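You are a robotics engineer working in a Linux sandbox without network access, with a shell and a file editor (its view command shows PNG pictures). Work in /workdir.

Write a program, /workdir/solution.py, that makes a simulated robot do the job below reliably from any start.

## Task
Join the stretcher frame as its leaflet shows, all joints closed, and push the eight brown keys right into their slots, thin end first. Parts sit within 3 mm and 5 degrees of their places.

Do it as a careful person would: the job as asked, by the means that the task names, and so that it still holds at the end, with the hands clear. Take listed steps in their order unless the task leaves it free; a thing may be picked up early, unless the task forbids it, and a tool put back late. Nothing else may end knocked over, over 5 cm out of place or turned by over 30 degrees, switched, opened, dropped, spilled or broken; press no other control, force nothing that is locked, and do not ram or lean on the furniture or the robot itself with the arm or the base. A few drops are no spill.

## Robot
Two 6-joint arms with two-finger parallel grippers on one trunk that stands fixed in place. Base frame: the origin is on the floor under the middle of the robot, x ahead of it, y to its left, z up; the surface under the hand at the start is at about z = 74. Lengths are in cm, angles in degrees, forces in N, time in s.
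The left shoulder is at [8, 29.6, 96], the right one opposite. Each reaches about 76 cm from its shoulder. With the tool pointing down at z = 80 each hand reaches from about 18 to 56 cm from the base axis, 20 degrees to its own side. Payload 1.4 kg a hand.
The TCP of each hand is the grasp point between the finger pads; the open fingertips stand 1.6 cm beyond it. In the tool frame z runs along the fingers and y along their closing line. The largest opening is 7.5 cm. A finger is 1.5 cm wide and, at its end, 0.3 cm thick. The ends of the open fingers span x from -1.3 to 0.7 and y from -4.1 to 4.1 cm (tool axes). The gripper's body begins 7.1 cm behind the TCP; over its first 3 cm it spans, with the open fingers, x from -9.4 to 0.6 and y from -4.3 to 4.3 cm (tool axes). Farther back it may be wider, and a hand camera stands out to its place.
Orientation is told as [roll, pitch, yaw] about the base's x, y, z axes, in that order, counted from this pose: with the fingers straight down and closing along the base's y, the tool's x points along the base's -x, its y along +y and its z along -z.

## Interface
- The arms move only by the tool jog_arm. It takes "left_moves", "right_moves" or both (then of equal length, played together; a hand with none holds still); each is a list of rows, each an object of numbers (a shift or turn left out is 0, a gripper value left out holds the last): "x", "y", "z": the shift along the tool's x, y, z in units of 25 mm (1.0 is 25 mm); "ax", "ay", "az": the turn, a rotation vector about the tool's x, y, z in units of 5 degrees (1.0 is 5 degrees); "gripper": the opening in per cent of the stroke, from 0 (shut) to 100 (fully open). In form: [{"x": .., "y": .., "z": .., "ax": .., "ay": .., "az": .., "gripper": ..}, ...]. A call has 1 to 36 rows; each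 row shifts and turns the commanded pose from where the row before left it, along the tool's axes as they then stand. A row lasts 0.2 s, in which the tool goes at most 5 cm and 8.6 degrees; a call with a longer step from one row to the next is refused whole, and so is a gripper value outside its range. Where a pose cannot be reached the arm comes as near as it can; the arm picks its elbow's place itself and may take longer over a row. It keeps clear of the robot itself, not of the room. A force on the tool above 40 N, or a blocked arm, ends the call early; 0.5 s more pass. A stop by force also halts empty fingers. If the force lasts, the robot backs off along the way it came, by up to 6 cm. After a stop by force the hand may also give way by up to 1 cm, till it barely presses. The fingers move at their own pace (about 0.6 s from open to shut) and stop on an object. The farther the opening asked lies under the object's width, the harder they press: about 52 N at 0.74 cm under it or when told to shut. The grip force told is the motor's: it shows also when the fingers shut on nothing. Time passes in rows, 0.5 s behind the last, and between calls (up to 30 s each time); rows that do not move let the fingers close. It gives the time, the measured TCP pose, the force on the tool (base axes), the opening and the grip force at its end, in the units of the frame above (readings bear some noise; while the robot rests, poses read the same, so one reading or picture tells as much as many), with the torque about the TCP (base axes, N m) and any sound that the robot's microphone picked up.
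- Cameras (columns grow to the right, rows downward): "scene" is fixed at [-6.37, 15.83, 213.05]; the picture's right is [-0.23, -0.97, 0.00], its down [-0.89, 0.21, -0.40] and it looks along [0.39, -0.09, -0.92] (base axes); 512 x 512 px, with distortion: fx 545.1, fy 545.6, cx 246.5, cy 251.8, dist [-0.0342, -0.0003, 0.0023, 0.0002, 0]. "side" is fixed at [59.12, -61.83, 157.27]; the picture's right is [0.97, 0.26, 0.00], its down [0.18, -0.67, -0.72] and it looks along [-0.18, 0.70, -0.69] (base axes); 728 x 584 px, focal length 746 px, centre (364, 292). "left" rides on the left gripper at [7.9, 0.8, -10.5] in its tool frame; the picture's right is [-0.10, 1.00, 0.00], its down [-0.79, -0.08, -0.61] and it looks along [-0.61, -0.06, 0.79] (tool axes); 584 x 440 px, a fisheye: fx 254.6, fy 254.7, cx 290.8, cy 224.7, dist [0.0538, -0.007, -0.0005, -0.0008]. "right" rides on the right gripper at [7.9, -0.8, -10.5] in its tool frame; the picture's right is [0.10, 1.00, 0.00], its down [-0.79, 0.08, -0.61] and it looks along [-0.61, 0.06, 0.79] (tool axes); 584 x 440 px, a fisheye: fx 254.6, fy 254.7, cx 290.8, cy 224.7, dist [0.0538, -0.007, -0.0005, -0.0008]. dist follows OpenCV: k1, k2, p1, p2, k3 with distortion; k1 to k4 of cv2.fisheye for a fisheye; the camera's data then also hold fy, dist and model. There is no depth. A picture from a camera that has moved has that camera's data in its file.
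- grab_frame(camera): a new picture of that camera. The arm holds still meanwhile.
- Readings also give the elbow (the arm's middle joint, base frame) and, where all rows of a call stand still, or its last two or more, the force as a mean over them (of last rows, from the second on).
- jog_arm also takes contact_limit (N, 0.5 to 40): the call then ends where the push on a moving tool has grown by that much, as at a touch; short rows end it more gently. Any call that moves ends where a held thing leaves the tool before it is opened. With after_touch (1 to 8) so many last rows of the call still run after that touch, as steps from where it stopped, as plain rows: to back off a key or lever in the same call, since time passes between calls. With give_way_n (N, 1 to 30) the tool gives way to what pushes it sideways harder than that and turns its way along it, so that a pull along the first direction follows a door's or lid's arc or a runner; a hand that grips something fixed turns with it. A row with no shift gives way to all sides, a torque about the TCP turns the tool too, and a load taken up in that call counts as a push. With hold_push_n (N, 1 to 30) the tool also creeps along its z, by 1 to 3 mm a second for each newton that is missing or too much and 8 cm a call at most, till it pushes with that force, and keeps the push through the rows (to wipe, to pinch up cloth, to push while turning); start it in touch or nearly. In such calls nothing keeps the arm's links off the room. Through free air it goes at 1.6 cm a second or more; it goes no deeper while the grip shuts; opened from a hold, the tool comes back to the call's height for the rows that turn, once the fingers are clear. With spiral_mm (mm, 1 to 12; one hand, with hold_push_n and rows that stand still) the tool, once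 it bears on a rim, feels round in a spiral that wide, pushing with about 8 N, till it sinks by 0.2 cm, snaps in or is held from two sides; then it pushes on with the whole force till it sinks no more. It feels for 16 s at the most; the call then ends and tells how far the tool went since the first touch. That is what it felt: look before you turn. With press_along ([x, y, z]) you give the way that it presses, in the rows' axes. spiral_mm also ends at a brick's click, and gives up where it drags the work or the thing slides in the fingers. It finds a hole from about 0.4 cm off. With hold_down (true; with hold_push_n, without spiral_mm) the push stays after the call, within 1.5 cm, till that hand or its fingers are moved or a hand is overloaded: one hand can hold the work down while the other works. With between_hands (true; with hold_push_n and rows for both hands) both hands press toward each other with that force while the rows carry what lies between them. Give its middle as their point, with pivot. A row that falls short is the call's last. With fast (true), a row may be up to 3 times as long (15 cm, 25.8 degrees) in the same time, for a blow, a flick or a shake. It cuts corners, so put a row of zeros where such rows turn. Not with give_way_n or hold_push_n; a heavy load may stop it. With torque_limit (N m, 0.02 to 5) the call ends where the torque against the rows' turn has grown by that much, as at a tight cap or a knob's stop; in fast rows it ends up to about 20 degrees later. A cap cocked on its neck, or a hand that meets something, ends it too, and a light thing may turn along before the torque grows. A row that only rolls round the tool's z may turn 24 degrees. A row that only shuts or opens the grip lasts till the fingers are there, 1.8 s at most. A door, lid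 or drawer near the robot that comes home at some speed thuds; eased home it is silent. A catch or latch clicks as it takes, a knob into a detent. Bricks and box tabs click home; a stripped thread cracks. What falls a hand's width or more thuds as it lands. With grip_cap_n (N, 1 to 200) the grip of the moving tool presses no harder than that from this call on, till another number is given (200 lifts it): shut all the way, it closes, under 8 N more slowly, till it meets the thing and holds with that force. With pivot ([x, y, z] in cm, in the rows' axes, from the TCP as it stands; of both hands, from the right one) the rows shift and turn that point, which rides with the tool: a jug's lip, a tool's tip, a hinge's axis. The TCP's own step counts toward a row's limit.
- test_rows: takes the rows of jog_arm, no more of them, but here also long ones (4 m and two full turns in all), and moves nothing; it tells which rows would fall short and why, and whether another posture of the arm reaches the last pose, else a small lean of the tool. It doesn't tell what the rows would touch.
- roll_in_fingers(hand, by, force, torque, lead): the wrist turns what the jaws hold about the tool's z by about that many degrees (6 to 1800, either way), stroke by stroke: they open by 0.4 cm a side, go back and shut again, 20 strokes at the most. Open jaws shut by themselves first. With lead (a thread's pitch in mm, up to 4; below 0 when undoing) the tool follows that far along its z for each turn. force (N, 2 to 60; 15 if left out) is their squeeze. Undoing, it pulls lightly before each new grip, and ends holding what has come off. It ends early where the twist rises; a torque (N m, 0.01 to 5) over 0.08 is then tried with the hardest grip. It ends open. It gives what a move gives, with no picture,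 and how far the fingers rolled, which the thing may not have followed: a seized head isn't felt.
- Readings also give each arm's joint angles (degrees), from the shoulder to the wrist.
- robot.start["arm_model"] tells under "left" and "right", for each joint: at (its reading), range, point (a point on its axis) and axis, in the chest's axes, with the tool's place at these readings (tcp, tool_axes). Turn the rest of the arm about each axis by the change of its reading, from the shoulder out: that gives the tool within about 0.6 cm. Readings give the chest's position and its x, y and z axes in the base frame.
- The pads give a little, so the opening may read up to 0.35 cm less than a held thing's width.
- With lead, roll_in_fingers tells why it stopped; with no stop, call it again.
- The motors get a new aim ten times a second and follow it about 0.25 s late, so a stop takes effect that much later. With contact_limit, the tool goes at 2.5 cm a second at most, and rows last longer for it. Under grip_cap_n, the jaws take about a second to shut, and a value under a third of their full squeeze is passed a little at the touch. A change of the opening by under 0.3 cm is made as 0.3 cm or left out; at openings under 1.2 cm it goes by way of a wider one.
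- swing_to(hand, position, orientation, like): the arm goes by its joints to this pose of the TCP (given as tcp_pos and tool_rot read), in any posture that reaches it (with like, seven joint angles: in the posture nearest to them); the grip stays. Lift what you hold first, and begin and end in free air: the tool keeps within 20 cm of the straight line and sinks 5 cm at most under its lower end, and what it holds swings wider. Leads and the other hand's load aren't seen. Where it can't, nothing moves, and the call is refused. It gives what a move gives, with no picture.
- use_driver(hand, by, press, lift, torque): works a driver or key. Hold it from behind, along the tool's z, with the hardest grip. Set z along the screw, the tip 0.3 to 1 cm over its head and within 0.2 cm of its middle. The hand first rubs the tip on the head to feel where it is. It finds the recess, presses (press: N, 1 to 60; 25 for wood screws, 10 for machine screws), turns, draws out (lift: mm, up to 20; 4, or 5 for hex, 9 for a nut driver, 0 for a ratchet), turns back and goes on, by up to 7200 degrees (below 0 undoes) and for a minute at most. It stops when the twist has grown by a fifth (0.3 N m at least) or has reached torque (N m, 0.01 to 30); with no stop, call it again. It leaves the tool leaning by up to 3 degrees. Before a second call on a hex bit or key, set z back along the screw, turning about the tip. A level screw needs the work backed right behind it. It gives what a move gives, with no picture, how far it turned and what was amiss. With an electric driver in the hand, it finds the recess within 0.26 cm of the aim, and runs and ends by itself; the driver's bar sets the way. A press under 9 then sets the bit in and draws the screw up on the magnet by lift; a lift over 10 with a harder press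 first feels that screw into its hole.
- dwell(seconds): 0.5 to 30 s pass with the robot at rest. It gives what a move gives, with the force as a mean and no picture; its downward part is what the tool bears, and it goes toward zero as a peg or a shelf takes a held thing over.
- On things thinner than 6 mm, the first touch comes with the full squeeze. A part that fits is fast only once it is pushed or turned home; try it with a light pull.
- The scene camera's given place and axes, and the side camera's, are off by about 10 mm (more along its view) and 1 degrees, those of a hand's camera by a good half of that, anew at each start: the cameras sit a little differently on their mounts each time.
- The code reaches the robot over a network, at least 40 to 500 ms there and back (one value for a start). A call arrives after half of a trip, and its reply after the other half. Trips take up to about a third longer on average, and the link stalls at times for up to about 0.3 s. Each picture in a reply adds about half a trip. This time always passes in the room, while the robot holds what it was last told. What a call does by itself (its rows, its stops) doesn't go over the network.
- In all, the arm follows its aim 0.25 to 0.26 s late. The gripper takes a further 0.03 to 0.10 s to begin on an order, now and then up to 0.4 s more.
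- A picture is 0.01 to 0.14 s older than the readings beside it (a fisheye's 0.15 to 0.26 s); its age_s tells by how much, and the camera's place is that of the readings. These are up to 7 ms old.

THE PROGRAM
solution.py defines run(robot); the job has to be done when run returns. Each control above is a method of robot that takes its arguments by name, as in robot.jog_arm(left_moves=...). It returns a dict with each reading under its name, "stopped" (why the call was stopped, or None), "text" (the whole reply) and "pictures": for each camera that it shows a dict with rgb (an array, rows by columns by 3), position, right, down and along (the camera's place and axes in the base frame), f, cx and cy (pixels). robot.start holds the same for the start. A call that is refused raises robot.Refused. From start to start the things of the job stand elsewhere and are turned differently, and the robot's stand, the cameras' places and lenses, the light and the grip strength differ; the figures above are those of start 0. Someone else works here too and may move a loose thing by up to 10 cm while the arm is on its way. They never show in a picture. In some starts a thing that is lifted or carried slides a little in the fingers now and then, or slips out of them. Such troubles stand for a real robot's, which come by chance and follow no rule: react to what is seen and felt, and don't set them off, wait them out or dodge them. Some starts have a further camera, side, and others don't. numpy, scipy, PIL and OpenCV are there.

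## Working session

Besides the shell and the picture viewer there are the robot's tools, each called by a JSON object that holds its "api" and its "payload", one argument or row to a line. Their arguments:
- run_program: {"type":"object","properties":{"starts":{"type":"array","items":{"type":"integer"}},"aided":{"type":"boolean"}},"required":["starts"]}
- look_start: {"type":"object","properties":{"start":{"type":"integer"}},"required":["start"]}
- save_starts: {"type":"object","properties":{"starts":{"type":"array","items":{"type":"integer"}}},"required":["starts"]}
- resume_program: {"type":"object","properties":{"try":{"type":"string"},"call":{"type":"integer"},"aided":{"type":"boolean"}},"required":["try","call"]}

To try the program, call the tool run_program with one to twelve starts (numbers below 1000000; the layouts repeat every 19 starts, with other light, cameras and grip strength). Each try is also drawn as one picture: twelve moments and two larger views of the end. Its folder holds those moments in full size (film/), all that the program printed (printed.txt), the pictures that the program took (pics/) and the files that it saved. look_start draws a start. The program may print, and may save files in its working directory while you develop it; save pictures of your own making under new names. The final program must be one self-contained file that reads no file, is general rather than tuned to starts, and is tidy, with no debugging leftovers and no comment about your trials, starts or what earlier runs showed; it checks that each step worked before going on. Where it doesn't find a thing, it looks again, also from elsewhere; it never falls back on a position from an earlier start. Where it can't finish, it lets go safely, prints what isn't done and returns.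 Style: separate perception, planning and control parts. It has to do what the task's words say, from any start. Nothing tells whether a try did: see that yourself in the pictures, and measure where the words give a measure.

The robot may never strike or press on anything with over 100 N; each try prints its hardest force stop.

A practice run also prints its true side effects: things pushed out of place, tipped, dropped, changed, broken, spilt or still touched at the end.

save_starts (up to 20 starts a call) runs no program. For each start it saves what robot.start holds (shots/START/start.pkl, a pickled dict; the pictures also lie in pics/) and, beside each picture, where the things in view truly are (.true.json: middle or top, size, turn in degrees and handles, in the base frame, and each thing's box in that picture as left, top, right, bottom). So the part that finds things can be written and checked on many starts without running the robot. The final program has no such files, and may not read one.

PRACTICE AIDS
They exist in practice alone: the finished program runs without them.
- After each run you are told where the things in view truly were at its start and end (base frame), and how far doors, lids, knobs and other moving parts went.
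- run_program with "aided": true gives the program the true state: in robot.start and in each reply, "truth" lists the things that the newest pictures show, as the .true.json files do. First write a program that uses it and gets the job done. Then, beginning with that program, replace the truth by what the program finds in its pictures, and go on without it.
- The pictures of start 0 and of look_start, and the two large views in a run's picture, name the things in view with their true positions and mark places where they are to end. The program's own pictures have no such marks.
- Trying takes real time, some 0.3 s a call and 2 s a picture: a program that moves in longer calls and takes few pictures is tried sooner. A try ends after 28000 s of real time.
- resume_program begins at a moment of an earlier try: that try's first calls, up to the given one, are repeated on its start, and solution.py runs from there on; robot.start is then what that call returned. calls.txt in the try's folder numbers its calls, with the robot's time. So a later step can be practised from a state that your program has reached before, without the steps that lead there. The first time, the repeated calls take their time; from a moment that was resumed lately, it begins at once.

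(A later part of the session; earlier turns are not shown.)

```bash
cd /workdir && cat src/45_eyes.py; sed -n 1,400p src/30_edges.py
```

```text
# ======================================================================================
# Perception: the bench's free area, and keeping every part in sight
# ======================================================================================

CELL = 0.25
MAP_X, MAP_Y = np.arange(5, 100, CELL), np.arange(-70, 80, CELL)
SURE_HEIGHT, TALLEST = 79.5, 93.0       # an unknown thing is taken to reach the first, and may reach the second
KEY_HEIGHTS = KEY_THICK / 2 + np.array([TABLE_Z + RACK_TOP, TABLE_Z, BAR_TOP, TABLE_Z + RACK_PLATE])


def cells_of(points):
    """Index of the map's cells under points."""
    return tuple(np.clip(((points[..., k] - axis[0]) / CELL + 0.5).astype(np.int32), 0, len(axis) - 1)
                 for k, axis in enumerate((MAP_X, MAP_Y)))


class Terrain:
    """Where the bench is bare, and how high the things that aren't the job's may reach, from a scene picture."""

    def __init__(self, view, things):
        bare = (view.colours.bench > 0.5) | (cv2.dilate(silhouette(view, things), disc(3)) > 0)
        bare = cv2.morphologyEx(bare.astype(np.uint8), cv2.MORPH_CLOSE, disc(3))
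        bare = cv2.morphologyEx(bare, cv2.MORPH_OPEN, disc(3)) * view.usable
        self.top = np.full((len(MAP_X), len(MAP_Y)), TALLEST, np.float32)
        for z in (90, 87, 84, 82, SURE_HEIGHT, TABLE_Z):
            self.top[overhead(view, bare, MAP_X, MAP_Y, z) > 0.5] = z
        green = overhead(view, view.colours.bench, MAP_X, MAP_Y, TABLE_Z) > 0.5
        green = cv2.morphologyEx(green.astype(np.uint8), cv2.MORPH_OPEN, disc(2))
        columns = green.sum(0) * CELL > 15
        ys, starts = MAP_Y[columns], MAP_X[green.argmax(0)[columns]]
        lines = lattice(np.arange(10, 45, 0.2), np.linspace(-0.06, 0.06, 25))
        votes = np.exp(-((lines[:, :1] + lines[:, 1:] * ys - starts) / 0.3) ** 2).sum(1)
        front, slope = lines[votes.argmax()]
        inward = MAP_X[:, None] - front - slope * MAP_Y
        self.bench = (self.top == TABLE_Z) & (inward > 0) & (MAP_Y > ys.min()) & (MAP_Y < ys.max())
        self.top[inward < 1.5] = TABLE_Z


class Eyes:
    """Takes pictures, keeps the world up to date with them and finds parts that are not where they were."""

    def __init__(self, robot):
        self.robot, self.world = robot, World(robot.start)
        self.terrain = None

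    def look(self, camera):
        world = self.world
        view = world.view_of(camera, self.robot.grab_frame(camera=camera)["pictures"][camera])
        misfits = world.observe(view, world.things)
        found = [thing for thing in misfits if self.follow(view, thing)]
        found += self.find_lost(view)
        if found:
            world.observe(view, found, wary=False)
        self.tell_apart(view)
        return view

    def survey(self):
        """Looks at the whole bench from the fixed camera."""
        view = self.look("scene")
        if self.terrain is None or not any(thing.lost for thing in self.world.all):
            self.terrain = Terrain(view, self.world.things)

    def follow(self, view, thing):
        """Tries for a thing that doesn't fit its place whether it lies close by; it is lost if it is plainly gone."""
        if thing.holder:
            return self.follow_load(view, thing)
        if thing.shown < 15 or not (view.hand or absent(view, thing)):
            return False
        shapes = [thing.shape.kind, ROLLED[thing.shape.kind]] if thing.tumbled else [thing.shape]
        body = best_fit(view, shapes, thing.pose, [body for body in view.bodies if body is not thing])
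        if view.hand and body.share > 0.7 and body.matched >= 15:
            self.world.unsettle(thing)
            if not thing.host:
                thing.shape, thing.pose = body.shape, body.pose
            return True
        if thing.shape is not RACK and absent(view, thing) and self.may_be_gone(thing):
            self.world.lose(thing)
            self.world.update(view)
        return False

    @staticmethod
    def may_be_gone(thing):
        """Whether a thing can leave its place by itself; a key that is home can't."""
        return not thing.host or abs(thing.grip[1, 3]) > BAR_WIDTH / 2 + 0.4

    def follow_load(self, view, thing):
        """Finds a part that has slid or tipped in the fingers."""
        tool, others = thing.holder.tool, [body for body in view.bodies if body is not thing]
        tip = 15 if thing.shape is KEY else 5
        slips = lattice([0], [0], (0, 0.5) if thing.shape is KEY else (0, 0.7, 1.4, 2.1), [0], (0, tip, -tip), [0])
        bodies = [snapped(view, thing.shape, tool @ nudged(pose(), slip) @ thing.grip, others,
                          (0.8, 0.03, 0.4, 0.3, tip / 2, 0.3)) for slip in slips]
        body = max(bodies, key=lambda body: body.merit + 0.2 * (body is bodies[0]))
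        if body.share > 0.7:
            thing.grip = inverse(tool) @ body.pose
            self.world.carry()
        self.world.unsettle(thing)
        return True

    def find_lost(self, view):
        """Searches a picture for the lost things: near their last place, or all over the bench."""
        found = []
        for group in ([self.world.rack], self.world.longs, self.world.pieces, self.world.keys):
            lost = [thing for thing in group if thing.lost]
            if not lost:
                continue
            if group is self.world.keys and not self.world.rack.lost and all(key.pose is None for key in lost):
                centre, radius = self.world.rack.pose[:3, 3], 12
            elif view.hand:
                centre, radius = apply(view.pose, (0, 0, view.pose[2, 3] - TABLE_Z)), 22
            else:
                centre, radius = np.array([52.0, 8.0]), 50
            for body in sorted(self.sightings(view, lost, centre, radius), key=lambda b: -b.merit):
                if lost and self.may_lie(body.shape, body.pose):
                    thing = min(lost, key=lambda t: 0 if t.pose is None else norm(t.pose[:2, 3] - body.pose[:2, 3]))
                    self.adopt(view, thing, body)
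                    found.append(thing)
                    lost.remove(thing)
        return found

    def sightings(self, view, lost, centre, radius):
        """Yields the bodies like the lost things that a picture shows beside those that are accounted for."""
        shape = lost[0].shape.kind
        shapes = [SHORT, BRACE] if shape in (SHORT, BRACE) else [shape]
        shapes += [ROLLED[thing.shape.kind] for thing in lost if thing.tumbled]
        for height in KEY_HEIGHTS if shape is KEY else [rest_height(shape)]:
            for rough in itertools.islice(search(view, shapes[0], height, view.bodies, centre, radius), 14):
                if not self.may_lie(shape, rough):
                    continue
                body = max((best_fit(view, shapes, rough @ flat(0, 0, 0, end), view.bodies)
                            for end in ((0, 180) if shape is KEY else (0,))), key=lambda body: body.merit)
                if body.merit > (0.5 if view.hand else 0.25 if shape is RACK else 0.4) and body.matched >= 8:
                    yield body

    def stray(self, view, centre):
        """The rough pose of the unknown brown patch nearest to a point: a key that leans or stands on its edge."""
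        step, height = 0.1, TABLE_Z + 0.9
        xs, ys = centre[:2, None] + np.arange(-11, 11, step)
        cells = lattice(xs, ys, [height])
        known = silhouette(view, [Body(RAILS, body.pose) if body.shape is RACK else body for body in view.bodies])
        brown = view.colours.key * (cv2.dilate(known, disc(2)) == 0) * view.usable
        brown = (overhead(view, brown, xs, ys, height) > 0.5) & self.terrain.bench[cells_of(cells)].reshape(len(xs), -1)
        count, labels = cv2.connectedComponents(cv2.morphologyEx(brown.astype(np.uint8), cv2.MORPH_OPEN, disc(1)))
        options = []
        for patch in (cells[labels.ravel() == k] for k in range(1, count)):
            axis = np.linalg.eigh(np.cov(patch[:, :2].T))[1][:, 1]
            if len(patch) * step ** 2 > 1.0 and np.ptp(patch[:, :2] @ axis) < 3 * KEY_HALF:
                options.append(flat(*patch.mean(0), np.degrees(np.arctan2(axis[1], axis[0]))))
        return min(options, key=lambda where: norm(where[:3, 3] - centre), default=None)

    def may_lie(self, shape, where):
        """Whether there is room for a thing at this pose and, for a key, something for it to lie on."""
        spine = apply(where, lattice(np.linspace(-0.7, 0.7, 9) * shape.half[0], [0], [0]))
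        support = TABLE_Z
        for other in self.world.things:
            local = np.abs(apply(inverse(other.pose), spine))
            over = (local[:, :2] < other.shape.half[:2]).all(1) & (other.holder is None)
            if over.any() and (shape is not KEY or other.shape is KEY):
                return False
            if over[4]:
                on_rail = abs(local[4, 1] - RAIL_AT) < RAIL_WIDTH / 2
                support = TABLE_Z + (RACK_TOP if on_rail else RACK_PLATE) if other.shape is RACK else BAR_TOP
        if shape is not KEY:
            return True
        ring = cells_of(apply(where, lattice((-2.5, 0, 2.5), (-2, 2), [0])))
        if support == TABLE_Z and (self.terrain is None or self.terrain.bench[ring].mean() < 0.8):
            return False
        return abs(where[2, 3] - KEY_THICK / 2 - support) < 0.1

    def adopt(self, view, thing, body):
        """Takes a body that was found in a picture for a lost thing."""
        where = body.pose
        if thing.pose is not None and thing.shape is not KEY and where[:3, 0] @ thing.pose[:3, 0] < 0:
            where = where @ flat(0, 0, 0, 180)
        rough = 3.0 if thing.pose is None else 1.5
        fallen = thing.shape is KEY and thing.pose is not None and where[2, 3] > TABLE_Z + KEY_THICK
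        askew = (0.3, 4, 4) if fallen else (0.003, 0.02, 0.02)
        if thing.pose is None:
            thing.shape = body.shape
        elif thing.tumbled:
            thing.shape = thing.shape.kind if body.shape is body.shape.kind else ROLLED[thing.shape.kind]
            where = level(where, rest_height(thing.shape))
        self.world.put(thing, where, (rough, rough, *askew, 6))
        thing.facing = min(thing.facing, 1.0)
        self.world.update(view)

    def tell_apart(self, view):
        """Gathers evidence on which bar is stamped, which piece is the brace and where the holes face."""
        world = self.world
        seen = [thing for thing in view.seen if not (thing.holder or thing.lost or thing.tumbled)]
        for bar in set(seen) & set(world.longs):
            bar.stamp = max(bar.stamp, stamp_cue(view, bar))
        if not self.brace_known() and all(piece.shape is piece.shape.kind for piece in world.pieces):
            for piece in set(seen) & set(world.pieces):
                others = [body for body in view.bodies if body is not piece]
                brace, short = (snapped(view, shape, piece.pose, others) for shape in (BRACE, SHORT))
                piece.narrow += (brace.merit - short.merit) * min(short.shown / 100, 1)
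            for piece in world.pieces:
                shape = BRACE if piece is max(world.pieces, key=lambda p: p.narrow) else SHORT
                if shape is not piece.shape and not piece.lost:
                    world.loosen([piece], (0.3, 0.3, 0, 0, 0, 1))
                piece.shape = shape
        for bar in seen:
            if view.hand and bar.shape in (LONG, SHORT):
                bar.facing = min(bar.facing + hole_cue(view, bar), 8.0)
                if bar.facing < 0 and not any(key.host is bar for key in world.keys):
                    bar.pose, bar.facing = bar.pose @ flat(0, 0, 0, 180), -bar.facing

    def brace_known(self):
        second, first = sorted(piece.narrow for piece in self.world.pieces)[1:]
        return first - second > 0.8

    def stamp_known(self):
        other, stamped = sorted(bar.stamp for bar in self.world.longs)
        return stamped > 0.025 and stamped > 2 * other


# ======================================================================================
# Perception: fitting shapes to the edges in a picture
# ======================================================================================

# How bright and how red each material looks, on a rough scale.
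LOOK_BRIGHT = np.array([0.0, 0.5, -0.4, -0.4, -1.6, -1.6, 0.0])
LOOK_RED = np.array([-1.0, 0.4, 0.3, 1.0, 0.5, 0.0, 0.0])
GAMMA = 1.4        # brings pixel values near to the scale on which the lens blurs


class Body:
    """A shape at a pose."""

    def __init__(self, shape, where, rides=False, traced=True):
        self.shape, self.pose = shape, where
        self.rides = rides          # the pose is told in the camera's frame
        self.traced = traced        # False: it only hides other things
        self.shown = self.matched = 0

    @property
    def share(self):
        """How much of its outline was found in the last picture."""
        return self.matched / max(self.shown, 1)


class View:
    """One picture with its lens and the pose that the camera is believed to have."""

    def __init__(self, picture):
        self.rgb = np.asarray(picture["rgb"], np.float32)
        self.focal = np.array([picture["f"], picture.get("fy", picture["f"])], float)
        self.centre = np.array([picture["cx"], picture["cy"]], float)
        self.dist = np.array(picture.get("dist", np.zeros(5)), float)
        self.fisheye = picture.get("model") == "fisheye"
        axes = np.stack([picture["right"], picture["down"], picture["along"]], 1)
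        self.pose = pose(picture["position"], Rotation.from_matrix(axes).as_matrix())
        self.seen = []
        lit = cv2.blur(self.rgb.max(2), (5, 5)) > 9
        self.usable = cv2.erode(cv2.morphologyEx(lit.astype(np.uint8), cv2.MORPH_CLOSE, np.ones((15, 15))),
                                np.ones((13, 13)), borderValue=0) > 0

    def pixels(self, local):
        """Picture points of points in the camera's frame."""
        x, y, z = np.moveaxis(local, -1, 0)
        k = self.dist
        if self.fisheye:
            r = np.hypot(x, y) + 1e-9
            t = np.minimum(np.arctan2(r, z), 1.7)
            t2 = t * t
            scale = t * (1 + t2 * (k[0] + t2 * (k[1] + t2 * (k[2] + t2 * k[3])))) / r
            u, v = x * scale, y * scale
        else:
            z = np.maximum(z, 1e-3)
            x, y = np.clip(x / z, -1.2, 1.2), np.clip(y / z, -1.2, 1.2)
            r2 = x * x + y * y
            scale = 1 + r2 * (k[0] + r2 * (k[1] + r2 * k[4]))
            u = x * scale + 2 * k[2] * x * y + k[3] * (r2 + 2 * x * x)
            v = y * scale + 2 * k[3] * x * y + k[2] * (r2 + 2 * y * y)
        return np.stack([u, v], -1) * self.focal + self.centre

    def project(self, points):
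        return self.pixels(apply(inverse(self.pose), points))

    def inside(self, pixels):
        rows, columns = self.usable.shape
        u = np.clip(np.rint(pixels[..., 0]).astype(int), 0, columns - 1)
        v = np.clip(np.rint(pixels[..., 1]).astype(int), 0, rows - 1)
        return self.usable[v, u]

    def local(self, body):
        return body.pose if body.rides else inverse(self.pose) @ body.pose


def sample(image, pixels):
    """Values of an image at an array of picture points."""
    grid = pixels.reshape(pixels.shape[0], -1, 2).astype(np.float32)
    values = cv2.remap(image, grid, None, cv2.INTER_LINEAR, borderMode=cv2.BORDER_REPLICATE)
    return values.reshape(pixels.shape[:-1] + image.shape[2:])


def cast(view, bodies, rays):
    """For unit rays in the camera's frame: the distance, body and look of what each one meets."""
    distance = np.full(len(rays), np.inf)
    owner = np.full(len(rays), -1)
    look = np.full(len(rays), BENCH)
    up = view.pose[2, :3]
    for index, body in enumerate(bodies):
        shape, place = body.shape, view.local(body)
        corners = apply(place, shape.corners.reshape(-1, 3))
        middle = corners.mean(0)
        radius = np.linalg.norm(corners - middle, axis=1).max()
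        near = np.flatnonzero(np.linalg.norm(np.cross(rays, middle), axis=1) < radius)
        if not len(near):
            continue
        normal = shape.normal @ place[:3, :3].T
        slope = np.einsum("bfk,nk->nbf", normal, rays[near])
        reach = (shape.offset + normal @ place[:3, 3]) / np.where(np.abs(slope) < 1e-9, 1e-9, slope)
        entries = np.where(slope < 0, reach, -np.inf)
        enter, leave = entries.max(2), np.where(slope < 0, np.inf, reach).min(2)
        enter = np.where((enter < leave) & (enter > 0), enter, np.inf)
        block = enter.argmin(1)
        rows = np.arange(len(near))
        first = enter[rows, block]
        material = shape.material[block]
        upright = normal[block, entries[rows, block].argmax(1)] @ up < 0.5
        material = np.where((material == WOOD) & upright, WOOD_SIDE, material)
        closer = first < distance[near]
        hit = near[closer]
        distance[hit], owner[hit], look[hit] = first[closer], index, material[closer]
    return distance, owner, look


class Outline:
    """The points on edges of the bodies that should show in a view, with the looks on both sides."""

    def __init__(self, view, bodies, pitch=4.0):
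        found = []
        for index, body in enumerate(bodies):
            if not body.traced:
                continue
            shape, place = body.shape, view.local(body)
            points = apply(place, shape.points)
            tangents = shape.tangents @ place[:3, :3].T
            facing = (np.einsum("nsk,nk->ns", shape.sides @ place[:3, :3].T, points) < 0).any(1)
            pixels = view.pixels(points)
            along = view.pixels(points + shape.spacing * tangents) - pixels
            every = 2 ** np.clip(np.rint(np.log2(pitch / (np.linalg.norm(along, axis=1) + 1e-6))), 0, 6)
            keep = np.flatnonzero(facing & view.inside(pixels) & ((shape.rank + every // 2) % every == 0))
            found.append((np.full(len(keep), index), keep, points[keep], tangents[keep], along[keep]))
        body, number, points, tangents, along = (np.concatenate(column) for column in zip(*found))
        depth = np.linalg.norm(points, axis=1)
        across = unit(np.cross(points, tangents)) * (depth / view.focal[0])[:, None]
        normals = unit(along[:, ::-1] * (1, -1))
        normals *= np.sign(((view.pixels(points + across) - view.pixels(points)) * normals).sum(1))[:, None]
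        offsets = np.array([-0.3, 0.3, -2.0, 2.0])[:, None, None]
        distance, owner, look = (a.reshape(4, -1) for a in
                                 cast(view, bodies, unit(points + offsets * across).reshape(-1, 3)))
        own = ((owner[:2] == body) & (np.abs(distance[:2] - depth) < 0.02 * depth)).any(0)
        covered = (distance[:2] < 0.98 * depth).any(0) | ((distance[2:] < 0.98 * depth) & (owner[2:] != body)).any(0)
        bright = LOOK_BRIGHT[look[1]] - LOOK_BRIGHT[look[0]]
        red = LOOK_RED[look[1]] - LOOK_RED[look[0]]
        on_bench = (look[:2] == BENCH).any(0) & ~(look[:2] == FINGER).any(0)
        keep = own & ~covered & (look[0] != look[1]) & ~(look == UNKNOWN).any(0)
        self.body, self.number, self.normals = body[keep], number[keep], normals[keep]
        self.looks = look[:2, keep]
        self.clean = (look[:2] == look[2:]).all(0)[keep]
        self.signature = unit(np.stack([np.where(on_bench, 0.25, 1.0) * bright, red], 1))[keep]

    def points(self, view, bodies):
        """The outline in the camera's frame, at the present poses."""
        out = np.zeros((len(self.body), 3))
        for index in np.unique(self.body):
            mine = self.body == index
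            out[mine] = apply(view.local(bodies[index]), bodies[index].shape.points[self.number[mine]])
        return out


def trace(view, outline, pixels, reach):
    """Looks along each normal for the expected step in colour; gives its offset and whether it is there."""
    offsets = np.arange(-reach - 3.0, reach + 3.01, 0.5)
    along = outline.normals[:, ::-1] * (1, -1)
    grid = (pixels[:, None, None] + offsets[None, :, None, None] * outline.normals[:, None, None]
            + np.array([-1.5, -0.5, 0.5, 1.5])[None, None, :, None] * along[:, None, None])
    colour = sample(view.rgb, grid).mean(2)
    logs = np.log(colour + 10)
    bright, red = logs[..., :2].mean(2), 3.5 * (logs[..., 0] - logs[..., 1])
    signal = outline.signature[:, :1] * bright + outline.signature[:, 1:] * red
    step = (signal[:, 6:] + signal[:, 5:-1] - signal[:, 1:-5] - signal[:, :-6])[:, 3:-3] / 2
    middle = offsets[6:-6]
    peak = np.ones_like(step, bool)
    peak[:, 1:] &= step[:, 1:] >= step[:, :-1]
    peak[:, :-1] &= step[:, :-1] >= step[:, 1:]
    merit = np.sqrt(np.maximum(step, 0)) * peak * (1 - 0.5 * (middle / reach) ** 2)
    best = merit.argmax(1)
    rows = np.arange(len(best))
    found = (step[rows, best] > 0.13) & (best > 0) & (best < len(middle) - 1)
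    window = colour[rows[:, None], best[:, None] + 6 + np.arange(-4, 5)] ** GAMMA
    mix = np.stack([window[..., :2].mean(2), 3.0 * (window[..., 0] - window[..., 1])], 2)
    rise = np.einsum("nsk,nk->ns", np.diff(mix, axis=1), mix[:, -1] - mix[:, 0])
    rise = np.maximum(rise - 0.3 * rise.max(1, keepdims=True), 0)
    fine = rise @ (0.5 * np.arange(-3.5, 4)) / (rise.sum(1) + 1e-9)
    return middle[best] + fine, found


def fit(view, bodies, free=(), covariance=None, reaches=(8, 5, 3, 2), start=None):
    """Moves the free things (the view or bodies) until the outlines lie on the picture's edges.

    covariance tells how far they may stray from start, their poses as first believed. Each body is
    told how many of its outline points should show and how many matched. Gives the new covariance
    and the outline.
    """
    start = start or [thing.pose.copy() for thing in free]
    prior = np.linalg.inv(covariance) if free else np.zeros((0, 0))
    normal = prior
    for reach in reaches:
        outline = Outline(view, bodies, 4.0 if reach < 5 else 7.0)
        if len(outline.body) < 4:
            error, found = np.zeros(len(outline.body)), np.zeros(len(outline.body), bool)
            break
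        points = outline.points(view, bodies)
        pixels = view.pixels(points)
        offset, found = trace(view, outline, pixels, reach)
        target = pixels + offset[:, None] * outline.normals
        riding = np.array([body.rides for body in bodies])[outline.body]
        for scale in (0.6 * reach, 0.35 * reach, 0.2 * reach):
            error = ((target - pixels) * outline.normals).sum(1)
            if not free:
                break
            slope = np.stack([((view.pixels(points + 0.01 * e) - pixels) * outline.normals).sum(1) * 100
                              for e in np.eye(3)], 1)
            jacobian = np.zeros((len(points), len(prior)))
            for k, thing in enumerate(free):
                if thing is view:
                    mine, origin, sign, axes = ~riding, 0.0, -1, view.pose[:3, :3]
                else:
                    mine, origin, sign = outline.body == bodies.index(thing), view.local(thing)[:3, 3], 1
                    axes = np.eye(3) if thing.rides else view.pose[:3, :3]
                jacobian[mine, 6 * k:6 * k + 3] = sign * slope[mine] @ axes.T
                jacobian[mine, 6 * k + 3:6 * k + 6] = sign * np.radians(
                    np.cross(points[mine] - origin, slope[mine]) @ axes.T)
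            weight = found * np.where(outline.clean, 1.0, 0.4) / (1 + (error / max(scale, 0.5)) ** 2) ** 2
            weight /= max(0.8, 0.3 * reach) ** 2
            drift = np.concatenate([difference(thing.pose, p) for thing, p in zip(free, start)])
            normal = prior + jacobian.T @ (weight[:, None] * jacobian)
            step = np.linalg.solve(normal, jacobian.T @ (weight * error) - prior @ drift)
            for k, thing in enumerate(free):
                thing.pose = nudged(thing.pose, step[6 * k:6 * k + 6])
            points = outline.points(view, bodies)
            pixels = view.pixels(points)
        outline.target, outline.found = target, found
    good = found & (np.abs(error) < 1.0)
    for index, body in enumerate(bodies):
        if body.traced:
            body.shown, body.matched = int((outline.body == index).sum()), int(good[outline.body == index].sum())
    outline.error, outline.good = error, good
    return np.linalg.inv(normal), outline


def ramp(values, low, high):
    return np.clip((values - low) / (high - low), 0, 1)


class Colours:
    """Maps of how much each pixel looks like bench, pale wood or a brown key, judged against the bench's hue."""

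    def __init__(self, view):
        smooth = cv2.GaussianBlur(view.rgb, (0, 0), 0.8)
        logs = np.log(smooth + 5)
        red, yellow = logs[..., 0] - logs[..., 1], logs[..., 1] - logs[..., 2]
        green = (red < -0.03) & (yellow > 0) & (smooth[..., 1] > 70) & view.usable
        counts, edges = np.histogram(red[green], np.arange(-0.35, 0, 0.02))
        green &= np.abs(red - edges[counts.argmax()] - 0.01) < 0.04
        if not green.any():
            green = view.usable
        red, yellow, bright = (image - np.median(image[green]) for image in (red, yellow, logs[..., 1]))
        lit = (ramp(smooth.max(2), 25, 50) * view.usable).astype(np.float32)
        self.bench = lit * ramp(-np.abs(red + 0.02), -0.13, -0.07) * ramp(yellow, -0.12, -0.06)
        self.wood = lit * ramp(red, 0.05, 0.12) * ramp(yellow + 0.1 * ramp(bright, 0.1, 0.25), -0.06, 0.02)
        self.key = lit * ramp(red - 0.6 * yellow, 0.17, 0.24) * ramp(-bright, 0.0, 0.2) * (red < 0.6)


def align(view, bodies, group, spread, pivot):
    """Searches widely for the motion of a group of bodies that makes their outline part wood from bench.

    The group is shifted, and turned about the pivot, within the spread. Gives the motion as a pose.
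    """
    outline = Outline(view, bodies, 8.0)
    pairs = np.sort(outline.looks, axis=0)
    use = (pairs[0] == BENCH) & (pairs[1] <= BROWN) & np.array([b in group for b in bodies])[outline.body]
    if use.sum() < 12:
        return np.eye(4)
    points = apply(view.pose, outline.points(view, bodies)[use])
    inward = outline.normals[use] * np.where(outline.looks[0, use] == BENCH, 1, -1)[:, None]
    contrast = view.colours.wood - view.colours.bench
    random = np.random.default_rng(0)
    spread = np.maximum(spread, 1e-4)
    steps, width = np.zeros((1, 6)), spread.copy()
    for count, blur in ((1200, 7), (500, 6), (400, 5), (300, 4), (300, 3), (300, 2.5), (200, 2), (200, 2)):
        blur = blur if view.fisheye else max(blur / 2, 1.5)
        image = cv2.GaussianBlur(contrast, (0, 0), blur)
        drawn = steps[random.integers(len(steps), size=count)] + random.normal(size=(count, 6)) * width
        steps = np.vstack([steps, drawn])
        turns = Rotation.from_rotvec(-steps[:, 3:], degrees=True).as_matrix()
        pixels = view.project((points - pivot) @ turns + pivot + steps[:, None, :3])
        score = (sample(image, pixels + blur * inward) - sample(image, pixels - blur * inward)).mean(1)
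        steps = steps[np.argsort(0.003 * ((steps / spread) ** 2).sum(1) - score)[:12]]
        width = width * 0.6
    return pose(pivot + steps[0, :3], rot(steps[0, 3:])) @ pose(-pivot)
```

```bash
cd /workdir && cat src/60_plan.py; sed -n 1,141p src/35_search.py | grep -n "def \|\"\"\"" 
```

```text
# ======================================================================================
# Planning: where to build, how to get each part there, and where to look from
# ======================================================================================

REGRASP = 3.0       # the cost of laying a part down and taking it again

Grasp = namedtuple("Grasp", "name hold cost blockers")
Pull = namedtuple("Pull", "name hold length result cost blockers")


class Route:
    """The cheapest way to get a part to one of some goals, by way of free spots; without goals, to any free spot.

    A goal is a list of poses that the part passes in one hold; it is carried to the first of them.
    """

    def __init__(self, planner, thing, goals=(), clear=()):
        self.hands, self.thing, self.goals = planner.world.hands, thing, np.array(goals)
        self.space = space = planner.space(thing)
        upright, self.holds = holds_for(thing.shape)
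        self.spots, price = planner.spots(thing.shape, space, clear)
        places = np.array([space.free_holds(hand, self.spots, upright) for hand in self.hands.values()])
        self.goal_space = planner.space(*planner.world.keys) if thing.shape is KEY else space
        final = np.full((len(HANDS), len(upright.costs)), np.inf)
        if len(goals):
            final = np.min([[self.goal_space.free_holds(hand, self.goals, upright, least).max(1).min(0)
                             for hand in self.hands.values()] for least in (LEAST_MARGIN, DARING)], 0)
        self.to_go = np.full(len(price), np.inf) if len(goals) else price
        for _ in range(3):
            by_spot = (places + self.to_go[:, None]).min(1, initial=np.inf)
            if len(goals):
                onward = np.minimum(final, by_spot)
                self.to_go = (places + onward[:, None]).min((0, 2)) + REGRASP + price
        repeats = len(self.holds.costs) // len(upright.costs)
        may_finish = (self.holds.skews == 0) | (thing.shape is not KEY)
        self.onward = np.minimum(np.where(may_finish, np.tile(final, repeats), np.inf), np.tile(by_spot, repeats))
        self.to_go = self.to_go + 0.02 * np.linalg.norm(self.spots[:, :2, 3] - thing.pose[:2, 3], axis=1)

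    def grasp(self, most_skew):
        """The best hold to begin with, or None if the part can't be taken where it lies."""
        options = []
        for (name, hand), onward in zip(self.hands.items(), self.onward):
            cost, touched = self.space.rate_holds(hand, self.thing.pose, self.holds)
            cost = np.where(np.abs(self.holds.skews) > most_skew, np.inf, cost + onward)
            best = cost.argmin()
            options.append(Grasp(name, self.holds[best], cost[best], self.space.named(touched[best])))
        best = min(options, key=lambda option: option.cost)
        return best if np.isfinite(best.cost) else None

    def destination(self, name, may_finish):
        """With the part in hand: where to take it, the path, and whether that is a goal."""
        hand, to_tool = self.hands[name], inverse(self.thing.grip)
        options = []
        for least in (0.0, DARING) if may_finish and len(self.goals) else ():
            cost, touched = self.goal_space.rate(hand, self.goals @ to_tool, hand.opening + 1.3, least)
            cost = np.where(touched, np.inf, cost).max(1)
            options += [(cost[k], self.goals[k, 0], True) for k in np.argsort(cost)[:6]]
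        cost, touched = self.space.rate(hand, shifted(self.spots @ to_tool, 0.4 * UP), hand.opening + 1.3, 1.0)
        cost = np.where(touched, np.inf, cost) + self.to_go
        options += [(cost[k], self.spots[k], False) for k in np.argsort(cost)[:12]]
        for cost, where, is_goal in sorted(options, key=lambda option: option[0]):
            path = self.space.carry(hand, self.thing, where) if np.isfinite(cost) else None
            if path:
                return where, path, is_goal
        raise Setback("no way to carry the part on")


class Planner:
    """Chooses the frame's site, holds, pulls and viewpoints from what is believed."""

    def __init__(self, eyes):
        self.eyes, self.world = eyes, eyes.world
        self.site = None        # the stamped bar's pose in the finished frame
        self.wait = LEAST_WAIT  # how far from it the other long bar waits
        self.joined = []        # the parts that are in the frame, which stay
        self.viewed = []        # where the hands' cameras have looked from
        self.shunned = []       # the hands and poses at which something went wrong

    def space(self, *without):
        things = [thing for thing in self.world.things if thing not in without]
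        fixed = [thing for thing in things if thing in self.joined or thing.shape is RACK]
        return Space(self.eyes.terrain, [thing for thing in things if thing not in fixed], fixed, self.shunned[-12:])

    def choose_site(self):
        """Finds the place on the bare bench at which the hands do all the joining and keying most easily."""
        space = Space(self.eyes.terrain, fixed=[self.world.rack])
        sites = flat(*lattice(np.arange(42, 64, 0.75), np.arange(-34, 35, 2), [BAR_Z], 90 + np.arange(-12, 13, 4)).T)
        around = lattice(np.linspace(-22.5, 22.5, 31), np.linspace(-4, LEAST_WAIT + 1.5, 18), [0])
        cells = cells_of(apply(sites, around))
        sites = sites[(space.bench[cells] & (space.hard[cells] <= TABLE_Z)).all(1)]
        if not len(sites):
            raise Setback("no room on the bench for the frame")
        longs = [Body(LONG, home) for home in (pose(), CLOSING_HOME)]
        shorts = [Body(SHORT, home) for home in SHORT_HOMES]
        tasks = [(bar.pose, holds_for(bar.shape)[0]) for bar in longs + shorts + [Body(LONG, flat(0, LEAST_WAIT, 0, 180))]]
        for slot in slots_of(longs, shorts):
            tasks += [(slot.key_at(KEY_ENTRY + 0.6), holds_for(KEY)[0]), (slot.key_at(KEY_HOME), squeezes_for(slot.corner))]
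        cost = np.zeros(len(sites))
        for where, holds in tasks:
            each = [space.rate_holds(hand, sites @ where, holds)[0].min(1) for hand in self.world.hands.values()]
            cost += np.minimum(np.min(each, 0), 50)
        cost += 0.05 * np.abs(np.degrees(np.arctan2(sites[:, 1, 0], sites[:, 0, 0])) - 90)
        self.site, self.wait = sites[cost.argmin()], LEAST_WAIT
        while self.wait < LEAST_WAIT + 2:
            beyond = self.waiting_place() @ pose((0, -0.5, 0))
            cells = cells_of(apply(beyond @ pose((0, -0.5, 0)), footprint(LONG)))
            reached = min(space.rate_holds(hand, beyond, holds_for(LONG)[0])[0].min() for hand in self.world.hands.values())
            if not (space.bench[cells] & (space.hard[cells] <= TABLE_Z)).all() or reached > 3:
                break
            self.wait += 0.25
        return cost.min()

    def lanes(self):
        """The strips in which the three short pieces are laid down and slid home."""
        return [Zone(self.site @ flat(at, FRAME_DEPTH / 2 + STAGING_GAP, 0, 90), np.array([9.3, 3.9]))
                for at in (CORNER_AT, 0, -CORNER_AT)]

    def waiting_place(self):
        return self.site @ flat(0, self.wait, 0, 180)

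    def spots(self, shape, space, clear):
        """Free level poses for a part outside the zones to keep clear, and a price for each."""
        rows = lattice(CORNER_AT / 6 * np.arange(-22, 23), self.wait / 8 * np.arange(-4, 11),
                       [rest_height(shape) - BAR_Z], np.arange(0, 360, 30))
        spots = level(self.site, BAR_Z) @ flat(*rows.T)
        points = apply(spots, footprint(shape))
        cells = cells_of(points)
        room = space.room()[cells].min(1)
        wider = [Zone(zone.pose, zone.half + 0.25) for zone in clear]
        free = space.bench[cells].all(1) & (room > (1.8 if shape is KEY else 0.2)) & ~within(points, wider)
        price = 0.4 * np.maximum(3 - room, 0)
        if shape is not KEY:
            later = self.lanes() + zones_at(LONG, self.site, 0.55) + zones_at(LONG, self.waiting_place(), 0.55)
            price += 2.0 * sum(within(points, [zone]) for zone in later)
        return spots[free], price[free]

    def lying_in(self, zones, *without):
        """The loose parts that reach into these zones."""
        return [thing for thing in self.space(*without).things if within(apply(thing.pose, footprint(thing.shape)), zones)]

    def hold_for(self, poses, holds, *without):
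        """The best hold that serves at all of these poses of a part; if it must be, close to the arm's limits."""
        space, options = self.space(*without), []
        for (name, hand), least in itertools.product(self.world.hands.items(), (LEAST_MARGIN, DARING)):
            cost, touched = space.rate_holds(hand, np.array(poses), holds, least)
            best = cost.max(0).argmin()
            bits = np.bitwise_or.reduce(touched[:, best])
            options.append(Grasp(name, holds[best], cost[:, best].max(), space.named(bits)))
        best = min(options, key=lambda option: option.cost)
        if not np.isfinite(best.cost):
            raise Setback("no hand reaches the part")
        return best

    def drift(self, frame):
        """How far the frame has been pushed beyond its site, to the stamped bar's side."""
        return (self.site - frame.stamped.pose)[:3, 3] @ self.site[:3, 1]

    def press_for(self, frame):
        """The long bar by which to press the frame shut, the hold, and how far to push on toward the site."""
        drift, options = self.drift(frame), []
        for bar, side, price in ((frame.closing, -1, 0.0), (frame.stamped, 1, 1.0 - 4 * drift)):
            farther = np.clip(side * drift - 1.0, 0, 4)
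            with contextlib.suppress(Setback):
                grasp = self.hold_for([bar.pose, bar.pose @ pose((0, 0.8 + farther, 0))], holds_for(LONG)[0], bar)
                options.append((grasp.cost + price, bar, grasp, farther))
        if not options:
            raise Setback("no hand reaches the frame")
        return min(options, key=lambda option: option[0])[1:]

    def tipping_for(self, bar, side):
        """The poses through which a bar that lies on its side is best tipped upright, and the zones to clear for it."""
        loose = self.space(bar).things
        space = self.space(bar, *loose)
        spots, _ = self.spots(bar.shape, space, ())
        swept = lattice(np.linspace(-1, 1, 21) * bar.shape.half[0], side * np.array([1.5, 3.5, 5.5]), [0])
        cells = cells_of(apply(spots, swept))
        spots = spots[(space.bench[cells] & (space.room()[cells] > 0.5)).all(1)]
        zones = [Zone(pose((0, side * 1.5, 0)), bar.shape.half[:2] + (0.8, 3.5)), Zone(pose((0, side * 6, 0)), (11, 8.5))]
        cost = 0.05 * np.linalg.norm(spots[:, :2, 3] - bar.pose[:2, 3], axis=1)
        for thing in loose:
            cost += 2 * REGRASP * within(apply(np.linalg.inv(spots) @ thing.pose, footprint(thing.shape)), zones)
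        last = tipped(bar.shape, side, TIPPING)
        way = shifted([pose(), tipped(bar.shape, side, TIPPING / 2), last, last @ pose(6 * UP)], np.outer((0, 0.5, 0.5, 0.5), UP))
        chosen, holds = np.argsort(cost)[:900], holds_for(bar.shape)[0]
        cost = cost[chosen] + np.min([(space.free_holds(hand, spots[chosen, None] @ way, holds).max(1)
                                       + np.minimum(space.free_holds(hand, bar.pose, holds), 5 * REGRASP)).min(1)
                                      for hand in self.world.hands.values()], 0)
        if not np.isfinite(cost.min(initial=np.inf)):
            raise Setback("no room to tip a bar upright")
        spot = spots[chosen[cost.argmin()]]
        return spot @ way, [Zone(spot @ zone.pose, np.array(zone.half)) for zone in zones]

    def drag_for(self, key):
        """Where to drag a key that can't be taken as it lies, and the touch for that."""
        space = self.space(key)
        steps = lattice(np.arange(-4, 5), np.arange(-4, 5), [0])
        ways = shifted(np.tile(key.pose, (4, len(steps), 1, 1)), np.linspace(0.25, 1, 4)[:, None, None] * steps)
        room = space.room()[cells_of(apply(ways, footprint(KEY)))]
        cost = np.min([space.free_holds(hand, ways[-1], holds_for(KEY)[1]).min(1) for hand in self.world.hands.values()], 0)
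        cost += 0.5 * np.linalg.norm(steps, axis=1) + 20 * (room == 0).mean((0, 2)) - np.minimum(room[-1].min(1), 3)
        if not np.isfinite(cost.min()):
            raise Setback("a key can't be taken where it lies")
        return self.hold_for([key.pose, ways[-1, cost.argmin()]], key_touches(), key), steps[cost.argmin()]

    def rake_for(self, stray):
        """A hold and a way for the fingertips that lead across a stray key toward free space."""
        room, options = self.space().room(), []
        for angle, height in itertools.product(range(0, 360, 30), (0.7, RACK_TOP)):
            across = (stray @ flat(0, 0, 0, angle))[:3, 0]
            along = abs(across @ stray[:3, 0])
            offsets = np.linspace(-1.4 - 2 * along, 1.5, 4)
            way = shifted(np.tile(level(stray, TABLE_Z + height), (4, 1, 1)), np.outer(offsets, across))
            with contextlib.suppress(Setback):
                grasp = self.hold_for(way, key_touches())
                beyond = min(room[cells_of(stray[:3, 3] + 4 * across)], 3)
                options.append((grasp.cost + 4 * along + 8 * height - beyond, grasp, way))
        if not options:
            raise Setback("a key can't be reached where it lies")
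        return min(options, key=lambda option: option[0])[1:]

    def pull_for(self, bar, most_skew):
        """The best way to draw a bar that lies too far off toward an arm."""
        space, hooks, holds = self.space(bar), hooks_for(bar.shape), holds_for(bar.shape)[1]
        allowed = np.abs(holds.skews) <= most_skew
        places, sides = np.round(hooks.tools[:, :3, :] @ (0.1, 0, 0.6, 1), 1)[:, 0], np.sign(hooks.skews)
        options = []
        for name, hand in self.world.hands.items():
            side = np.sign((bar.pose[:3, 3] - hand.kinematics.base) @ bar.pose[:3, 1])
            cost, touched = space.rate_holds(hand, bar.pose @ pose((0, 0.3 * side, 0)), hooks)
            for at, length in itertools.product(np.unique(places), (2.5, 4.5, 7.0)):
                best = np.where((places == at) & (sides == side), cost, np.inf).argmin()
                poses = [bar.pose @ drawn(bar.shape, at, -side * part) for part in np.linspace(0.5, length + 0.7, 5)]
                if not np.isfinite(cost[best]) or places[best] != at or abs(yaw_of(inverse(bar.pose) @ poses[-1])) > 30:
                    continue
                cells = cells_of(apply(np.array(poses), footprint(bar.shape)))
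                if not space.bench[cells].all() or (space.hard[cells] > TABLE_Z).any():
                    continue
                result = bar.pose @ drawn(bar.shape, at, -side * length)
                after = min(min(space.rate_holds(other, result, holds)[0][allowed].min(),
                                14 - 0.3 * min(other.margins(result @ holds.tools[allowed]).max(), 0))
                            for other in self.world.hands.values())
                bits = touched[best] | np.bitwise_or.reduce(space.labels[cells], None)
                options.append(Pull(name, hooks[best], length, result,
                                    cost[best] + after + BLOCKED * (bits != 0), space.named(bits)))
        if not options:
            raise Setback("a part lies out of reach")
        return min(options, key=lambda option: option.cost)

    def viewpoint(self, points, normal, names=HANDS, height=86.0):
        """The hand and pose from which to see these points of a face best, other than those used lately."""
        space, options = self.space(), []
        for name in names:
            hand = self.world.hands[name]
            tools = shifted(view_poses(), (*hand.kinematics.base[:2], height))
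            cameras = tools @ hand.mount
            rays = points - cameras[:, None, :3, 3]
            pixels = hand.lens.pixels(rays @ cameras[:, :3, :3])
            fingers = Body(gripper_shape(7.5, 0.6), inverse(hand.mount), rides=True)
            clear = cv2.erode((hand.lens.usable & ~silhouette(hand.lens, [fingers]).astype(bool)).astype(np.uint8), disc(12))
            facing = np.maximum(-unit(rays) @ normal, 0)
            worth = (sample(clear, pixels) * facing ** 1.5 * 25 / np.maximum(np.linalg.norm(rays, axis=-1), 20)).mean(1)
            cost = space.rate(hand, tools, 7.5, 6.0)[0] + 50 * (space.rise(hand_at(tools, 7.5), 2.5) > 0)
            for used in self.viewed[-5:]:
                cost += 8 * np.exp(-np.linalg.norm(cameras[:, :3, 3] - used, axis=1) / 6)
            score = worth - 0.03 * cost
            options.append((score.max(), name, tools[score.argmax()]))
        _, name, tool = max(options, key=lambda option: option[0])
        self.viewed.append((tool @ self.world.hands[name].mount)[:3, 3])
        return name, tool


def drawn(shape, at, length):
    """How a bar moves, in its own frame, when it is drawn sideways at this place: off its middle, it swings."""
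    if at == 0:
        return pose((0, length, 0))
    arm = np.sign(at) * np.hypot(at, 0.95 * shape.half[0])
    return flat(at - arm, 0, 0, np.degrees(length / arm)) @ pose((arm - at, 0, 0))


@functools.cache
def view_poses():
    """Poses to look from, about an arm's base and at height 0."""
    rows = lattice(np.arange(24, 65, 6), np.arange(-70, 71, 10), (-90, -45, 0, 45, 90), (0, 20, 40))
    return np.array([flat(0, 0, 0, swing) @ pose((radius, 0, 0), rot((0, -lean, 0)) @ rot((0, 0, yaw)) @ TOOL_DOWN)
                     for radius, swing, yaw, lean in rows])


6:def silhouette(view, bodies):
7:    """The pixels that these bodies cover."""
22:def overhead(view, image, xs, ys, z):
23:    """An image as it lies on a level grid; rows follow x and columns y."""
28:def disc(radius):
34:def stencil(shape, yaw, step):
35:    """Weights that are positive on a shape's footprint and negative on a ring around it."""
45:def search(view, shape, height, others, centre, radius):
46:    """Yields rough level poses of a shape at this height whose footprint has the right colour, the best first.
49:    """
73:def snapped(view, shape, where, others, spread=(0.6, 0.6, 0.002, 0.02, 0.02, 4.0)):
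74:    """A body of this shape, moved from a rough pose onto the picture's edges; merit tells how well it fits."""
83:def best_fit(view, shapes, where, others):
84:    """Like snapped, for the best of several shapes; a bar is taken to lie on its side only if that is plain."""
90:def surface(view, body, points):
91:    """Where points on a body's surface lie in the picture, and whether each is in plain sight."""
99:def absent(view, body):
100:    """Whether the place where a body's top should show has plainly not its colour."""
106:def hole_cue(view, body):
107:    """Evidence that a bar's holes are in the face that its pose names (above 0) or in the opposite one.
110:    """
122:def holes_on_top(view, bar):
123:    """Whether a bar that lies on its side has its holes up."""
127:def stamp_cue(view, body):
128:    """How much darker and bluer than elsewhere the most inked stretch of a long bar's top is."""
```

```bash
cd /workdir && sed -n 73,104p src/35_search.py; cat dev/ck.py dev/sub.py; grep -n "joined" src/* dev/*.py | grep -v '"""'; grep -n "KEY_HALF\b.*=\|BAR_WIDTH.*=\|TENON_LENGTH.*=" src/20_shapes.py
```

```text
def snapped(view, shape, where, others, spread=(0.6, 0.6, 0.002, 0.02, 0.02, 4.0)):
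    """A body of this shape, moved from a rough pose onto the picture's edges; merit tells how well it fits."""
    body, axes = Body(shape, where), both(where[:3, :3])
    scenery = [Body(other.shape, other.pose, other.rides, traced=False) for other in others]
    _, outline = fit(view, [body] + scenery, [body], axes @ spread_of(*spread) @ axes.T,
                     (12, 8, 5, 3, 2) if view.fisheye else (4, 3, 2, 2))
    body.merit = float(np.mean(outline.good / (1 + (outline.error / 0.4) ** 2))) if body.shown else 0.0
    return body


def best_fit(view, shapes, where, others):
    """Like snapped, for the best of several shapes; a bar is taken to lie on its side only if that is plain."""
    bodies = [snapped(view, shape, level(where, rest_height(shape)) if shape.kind in ROLLED else where, others)
              for shape in shapes]
    return max(bodies, key=lambda body: body.merit - 0.08 * (body.shape is not body.shape.kind))


def surface(view, body, points):
    """Where points on a body's surface lie in the picture, and whether each is in plain sight."""
    local = apply(view.local(body), points.reshape(-1, 3))
    distance, _, _ = cast(view, view.bodies, unit(local))
    pixels = view.pixels(local)
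    seen = view.inside(pixels) & (np.abs(distance - np.linalg.norm(local, axis=1)) < 0.15)
    return pixels.reshape(points.shape[:-1] + (2,)), seen.reshape(points.shape[:-1])


def absent(view, body):
    """Whether the place where a body's top should show has plainly not its colour."""
    pixels, seen = surface(view, body, lattice(np.linspace(-0.9, 0.9, 16), (-0.2, 0.2), [1]) * body.shape.core)
    colour = sample(view.colours.key if body.shape is KEY else view.colours.wood, pixels)
    return seen.sum() >= 8 and colour[seen].mean() < 0.6

exec(open('/workdir/dev/lib.py').read())
from PIL import Image
R_LONG,R_SHORT,R_BRACE=ROLLED.values()
class U(pickle.Unpickler):
    def persistent_load(s,p): return None if p[0]=='robot' else globals()[p[1]]
def ck(run,n): return U(open(f'/workdir/runs/{run}/ck/{n:04d}.pkl','rb')).load()[1]
def picture(run,n):
    num=lambda f:int(os.path.basename(f).split('_')[0]);k=sorted(map(num,glob.glob(f'/workdir/runs/{run}/fit/*'))).index(n);f=sorted((f for f in glob.glob(f'/workdir/runs/{run}/pics/*.png') if num(f)),key=num)[k];p=json.load(open(f[:-3]+'json'));p['rgb']=np.array(Image.open(f).convert('RGB'));return p,f.split('_')[-1][:-4]
def PP(x,y,z,a,b,c): return pose((x,y,z),Rotation.from_euler('xyz',(a,b,c),degrees=True).as_matrix())
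def pp(p):
    e=Rotation.from_matrix(p[:3,:3]).as_euler('xyz',degrees=True);return f'[{p[0,3]:.2f} {p[1,3]:.2f} {p[2,3]:.2f}|{e[0]:.1f} {e[1]:.1f} {e[2]:.1f}]'
def sub(p,a,b,n=1):
    import glob
    p=glob.glob('/workdir/src/'+p+'*')[0];s=open(p).read();assert s.count(a)>=1,('MISSING',a);assert n!=1 or s.count(a)==1,('MANY',a);open(p,'w').write(s.replace(a,b))
def between(p,a,b,new):
    import glob
    p=glob.glob('/workdir/src/'+p+'*')[0];s=open(p).read();i=s.index(a);j=s.index(b,i) if b else len(s);open(p,'w').write(s[:i]+new+s[j:])
src/60_plan.py:75:        self.joined = []        # the parts that are in the frame, which stay
src/60_plan.py:81:        fixed = [thing for thing in things if thing in self.joined or thing.shape is RACK]
src/75_skills.py:87:        if thing in self.planner.joined and is_key:
src/80_job.py:134:        self.frame, planner.joined = (frame, frame.bars()) if placed else (None, [])
src/80_job.py:135:        planner.joined += [key for key in frame.keys if key.host]
src/80_job.py:281:            print("Not done: the frame is not joined, and the keys are not in.")
dev/ex17.py:5:    J=restore(robot,'/workdir/runs/022_start14/ck/0132.pkl');K=J.skills;W=J.world;F=J.frame=Frame(W);J.planner.joined=[F.stamped]
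7:BAR_HEIGHT, BAR_WIDTH, BRACE_WIDTH = 3.4, 3.2, 2.6
8:LONG_HALF, SHORT_HALF, TENON_LENGTH = 20.0, 6.8, 2.2
13:KEY_HALF, KEY_THICK, KEY_HEAD, KEY_TIP, KEY_BEVEL = 2.49, 0.5, 1.82, 1.14, 0.14
```

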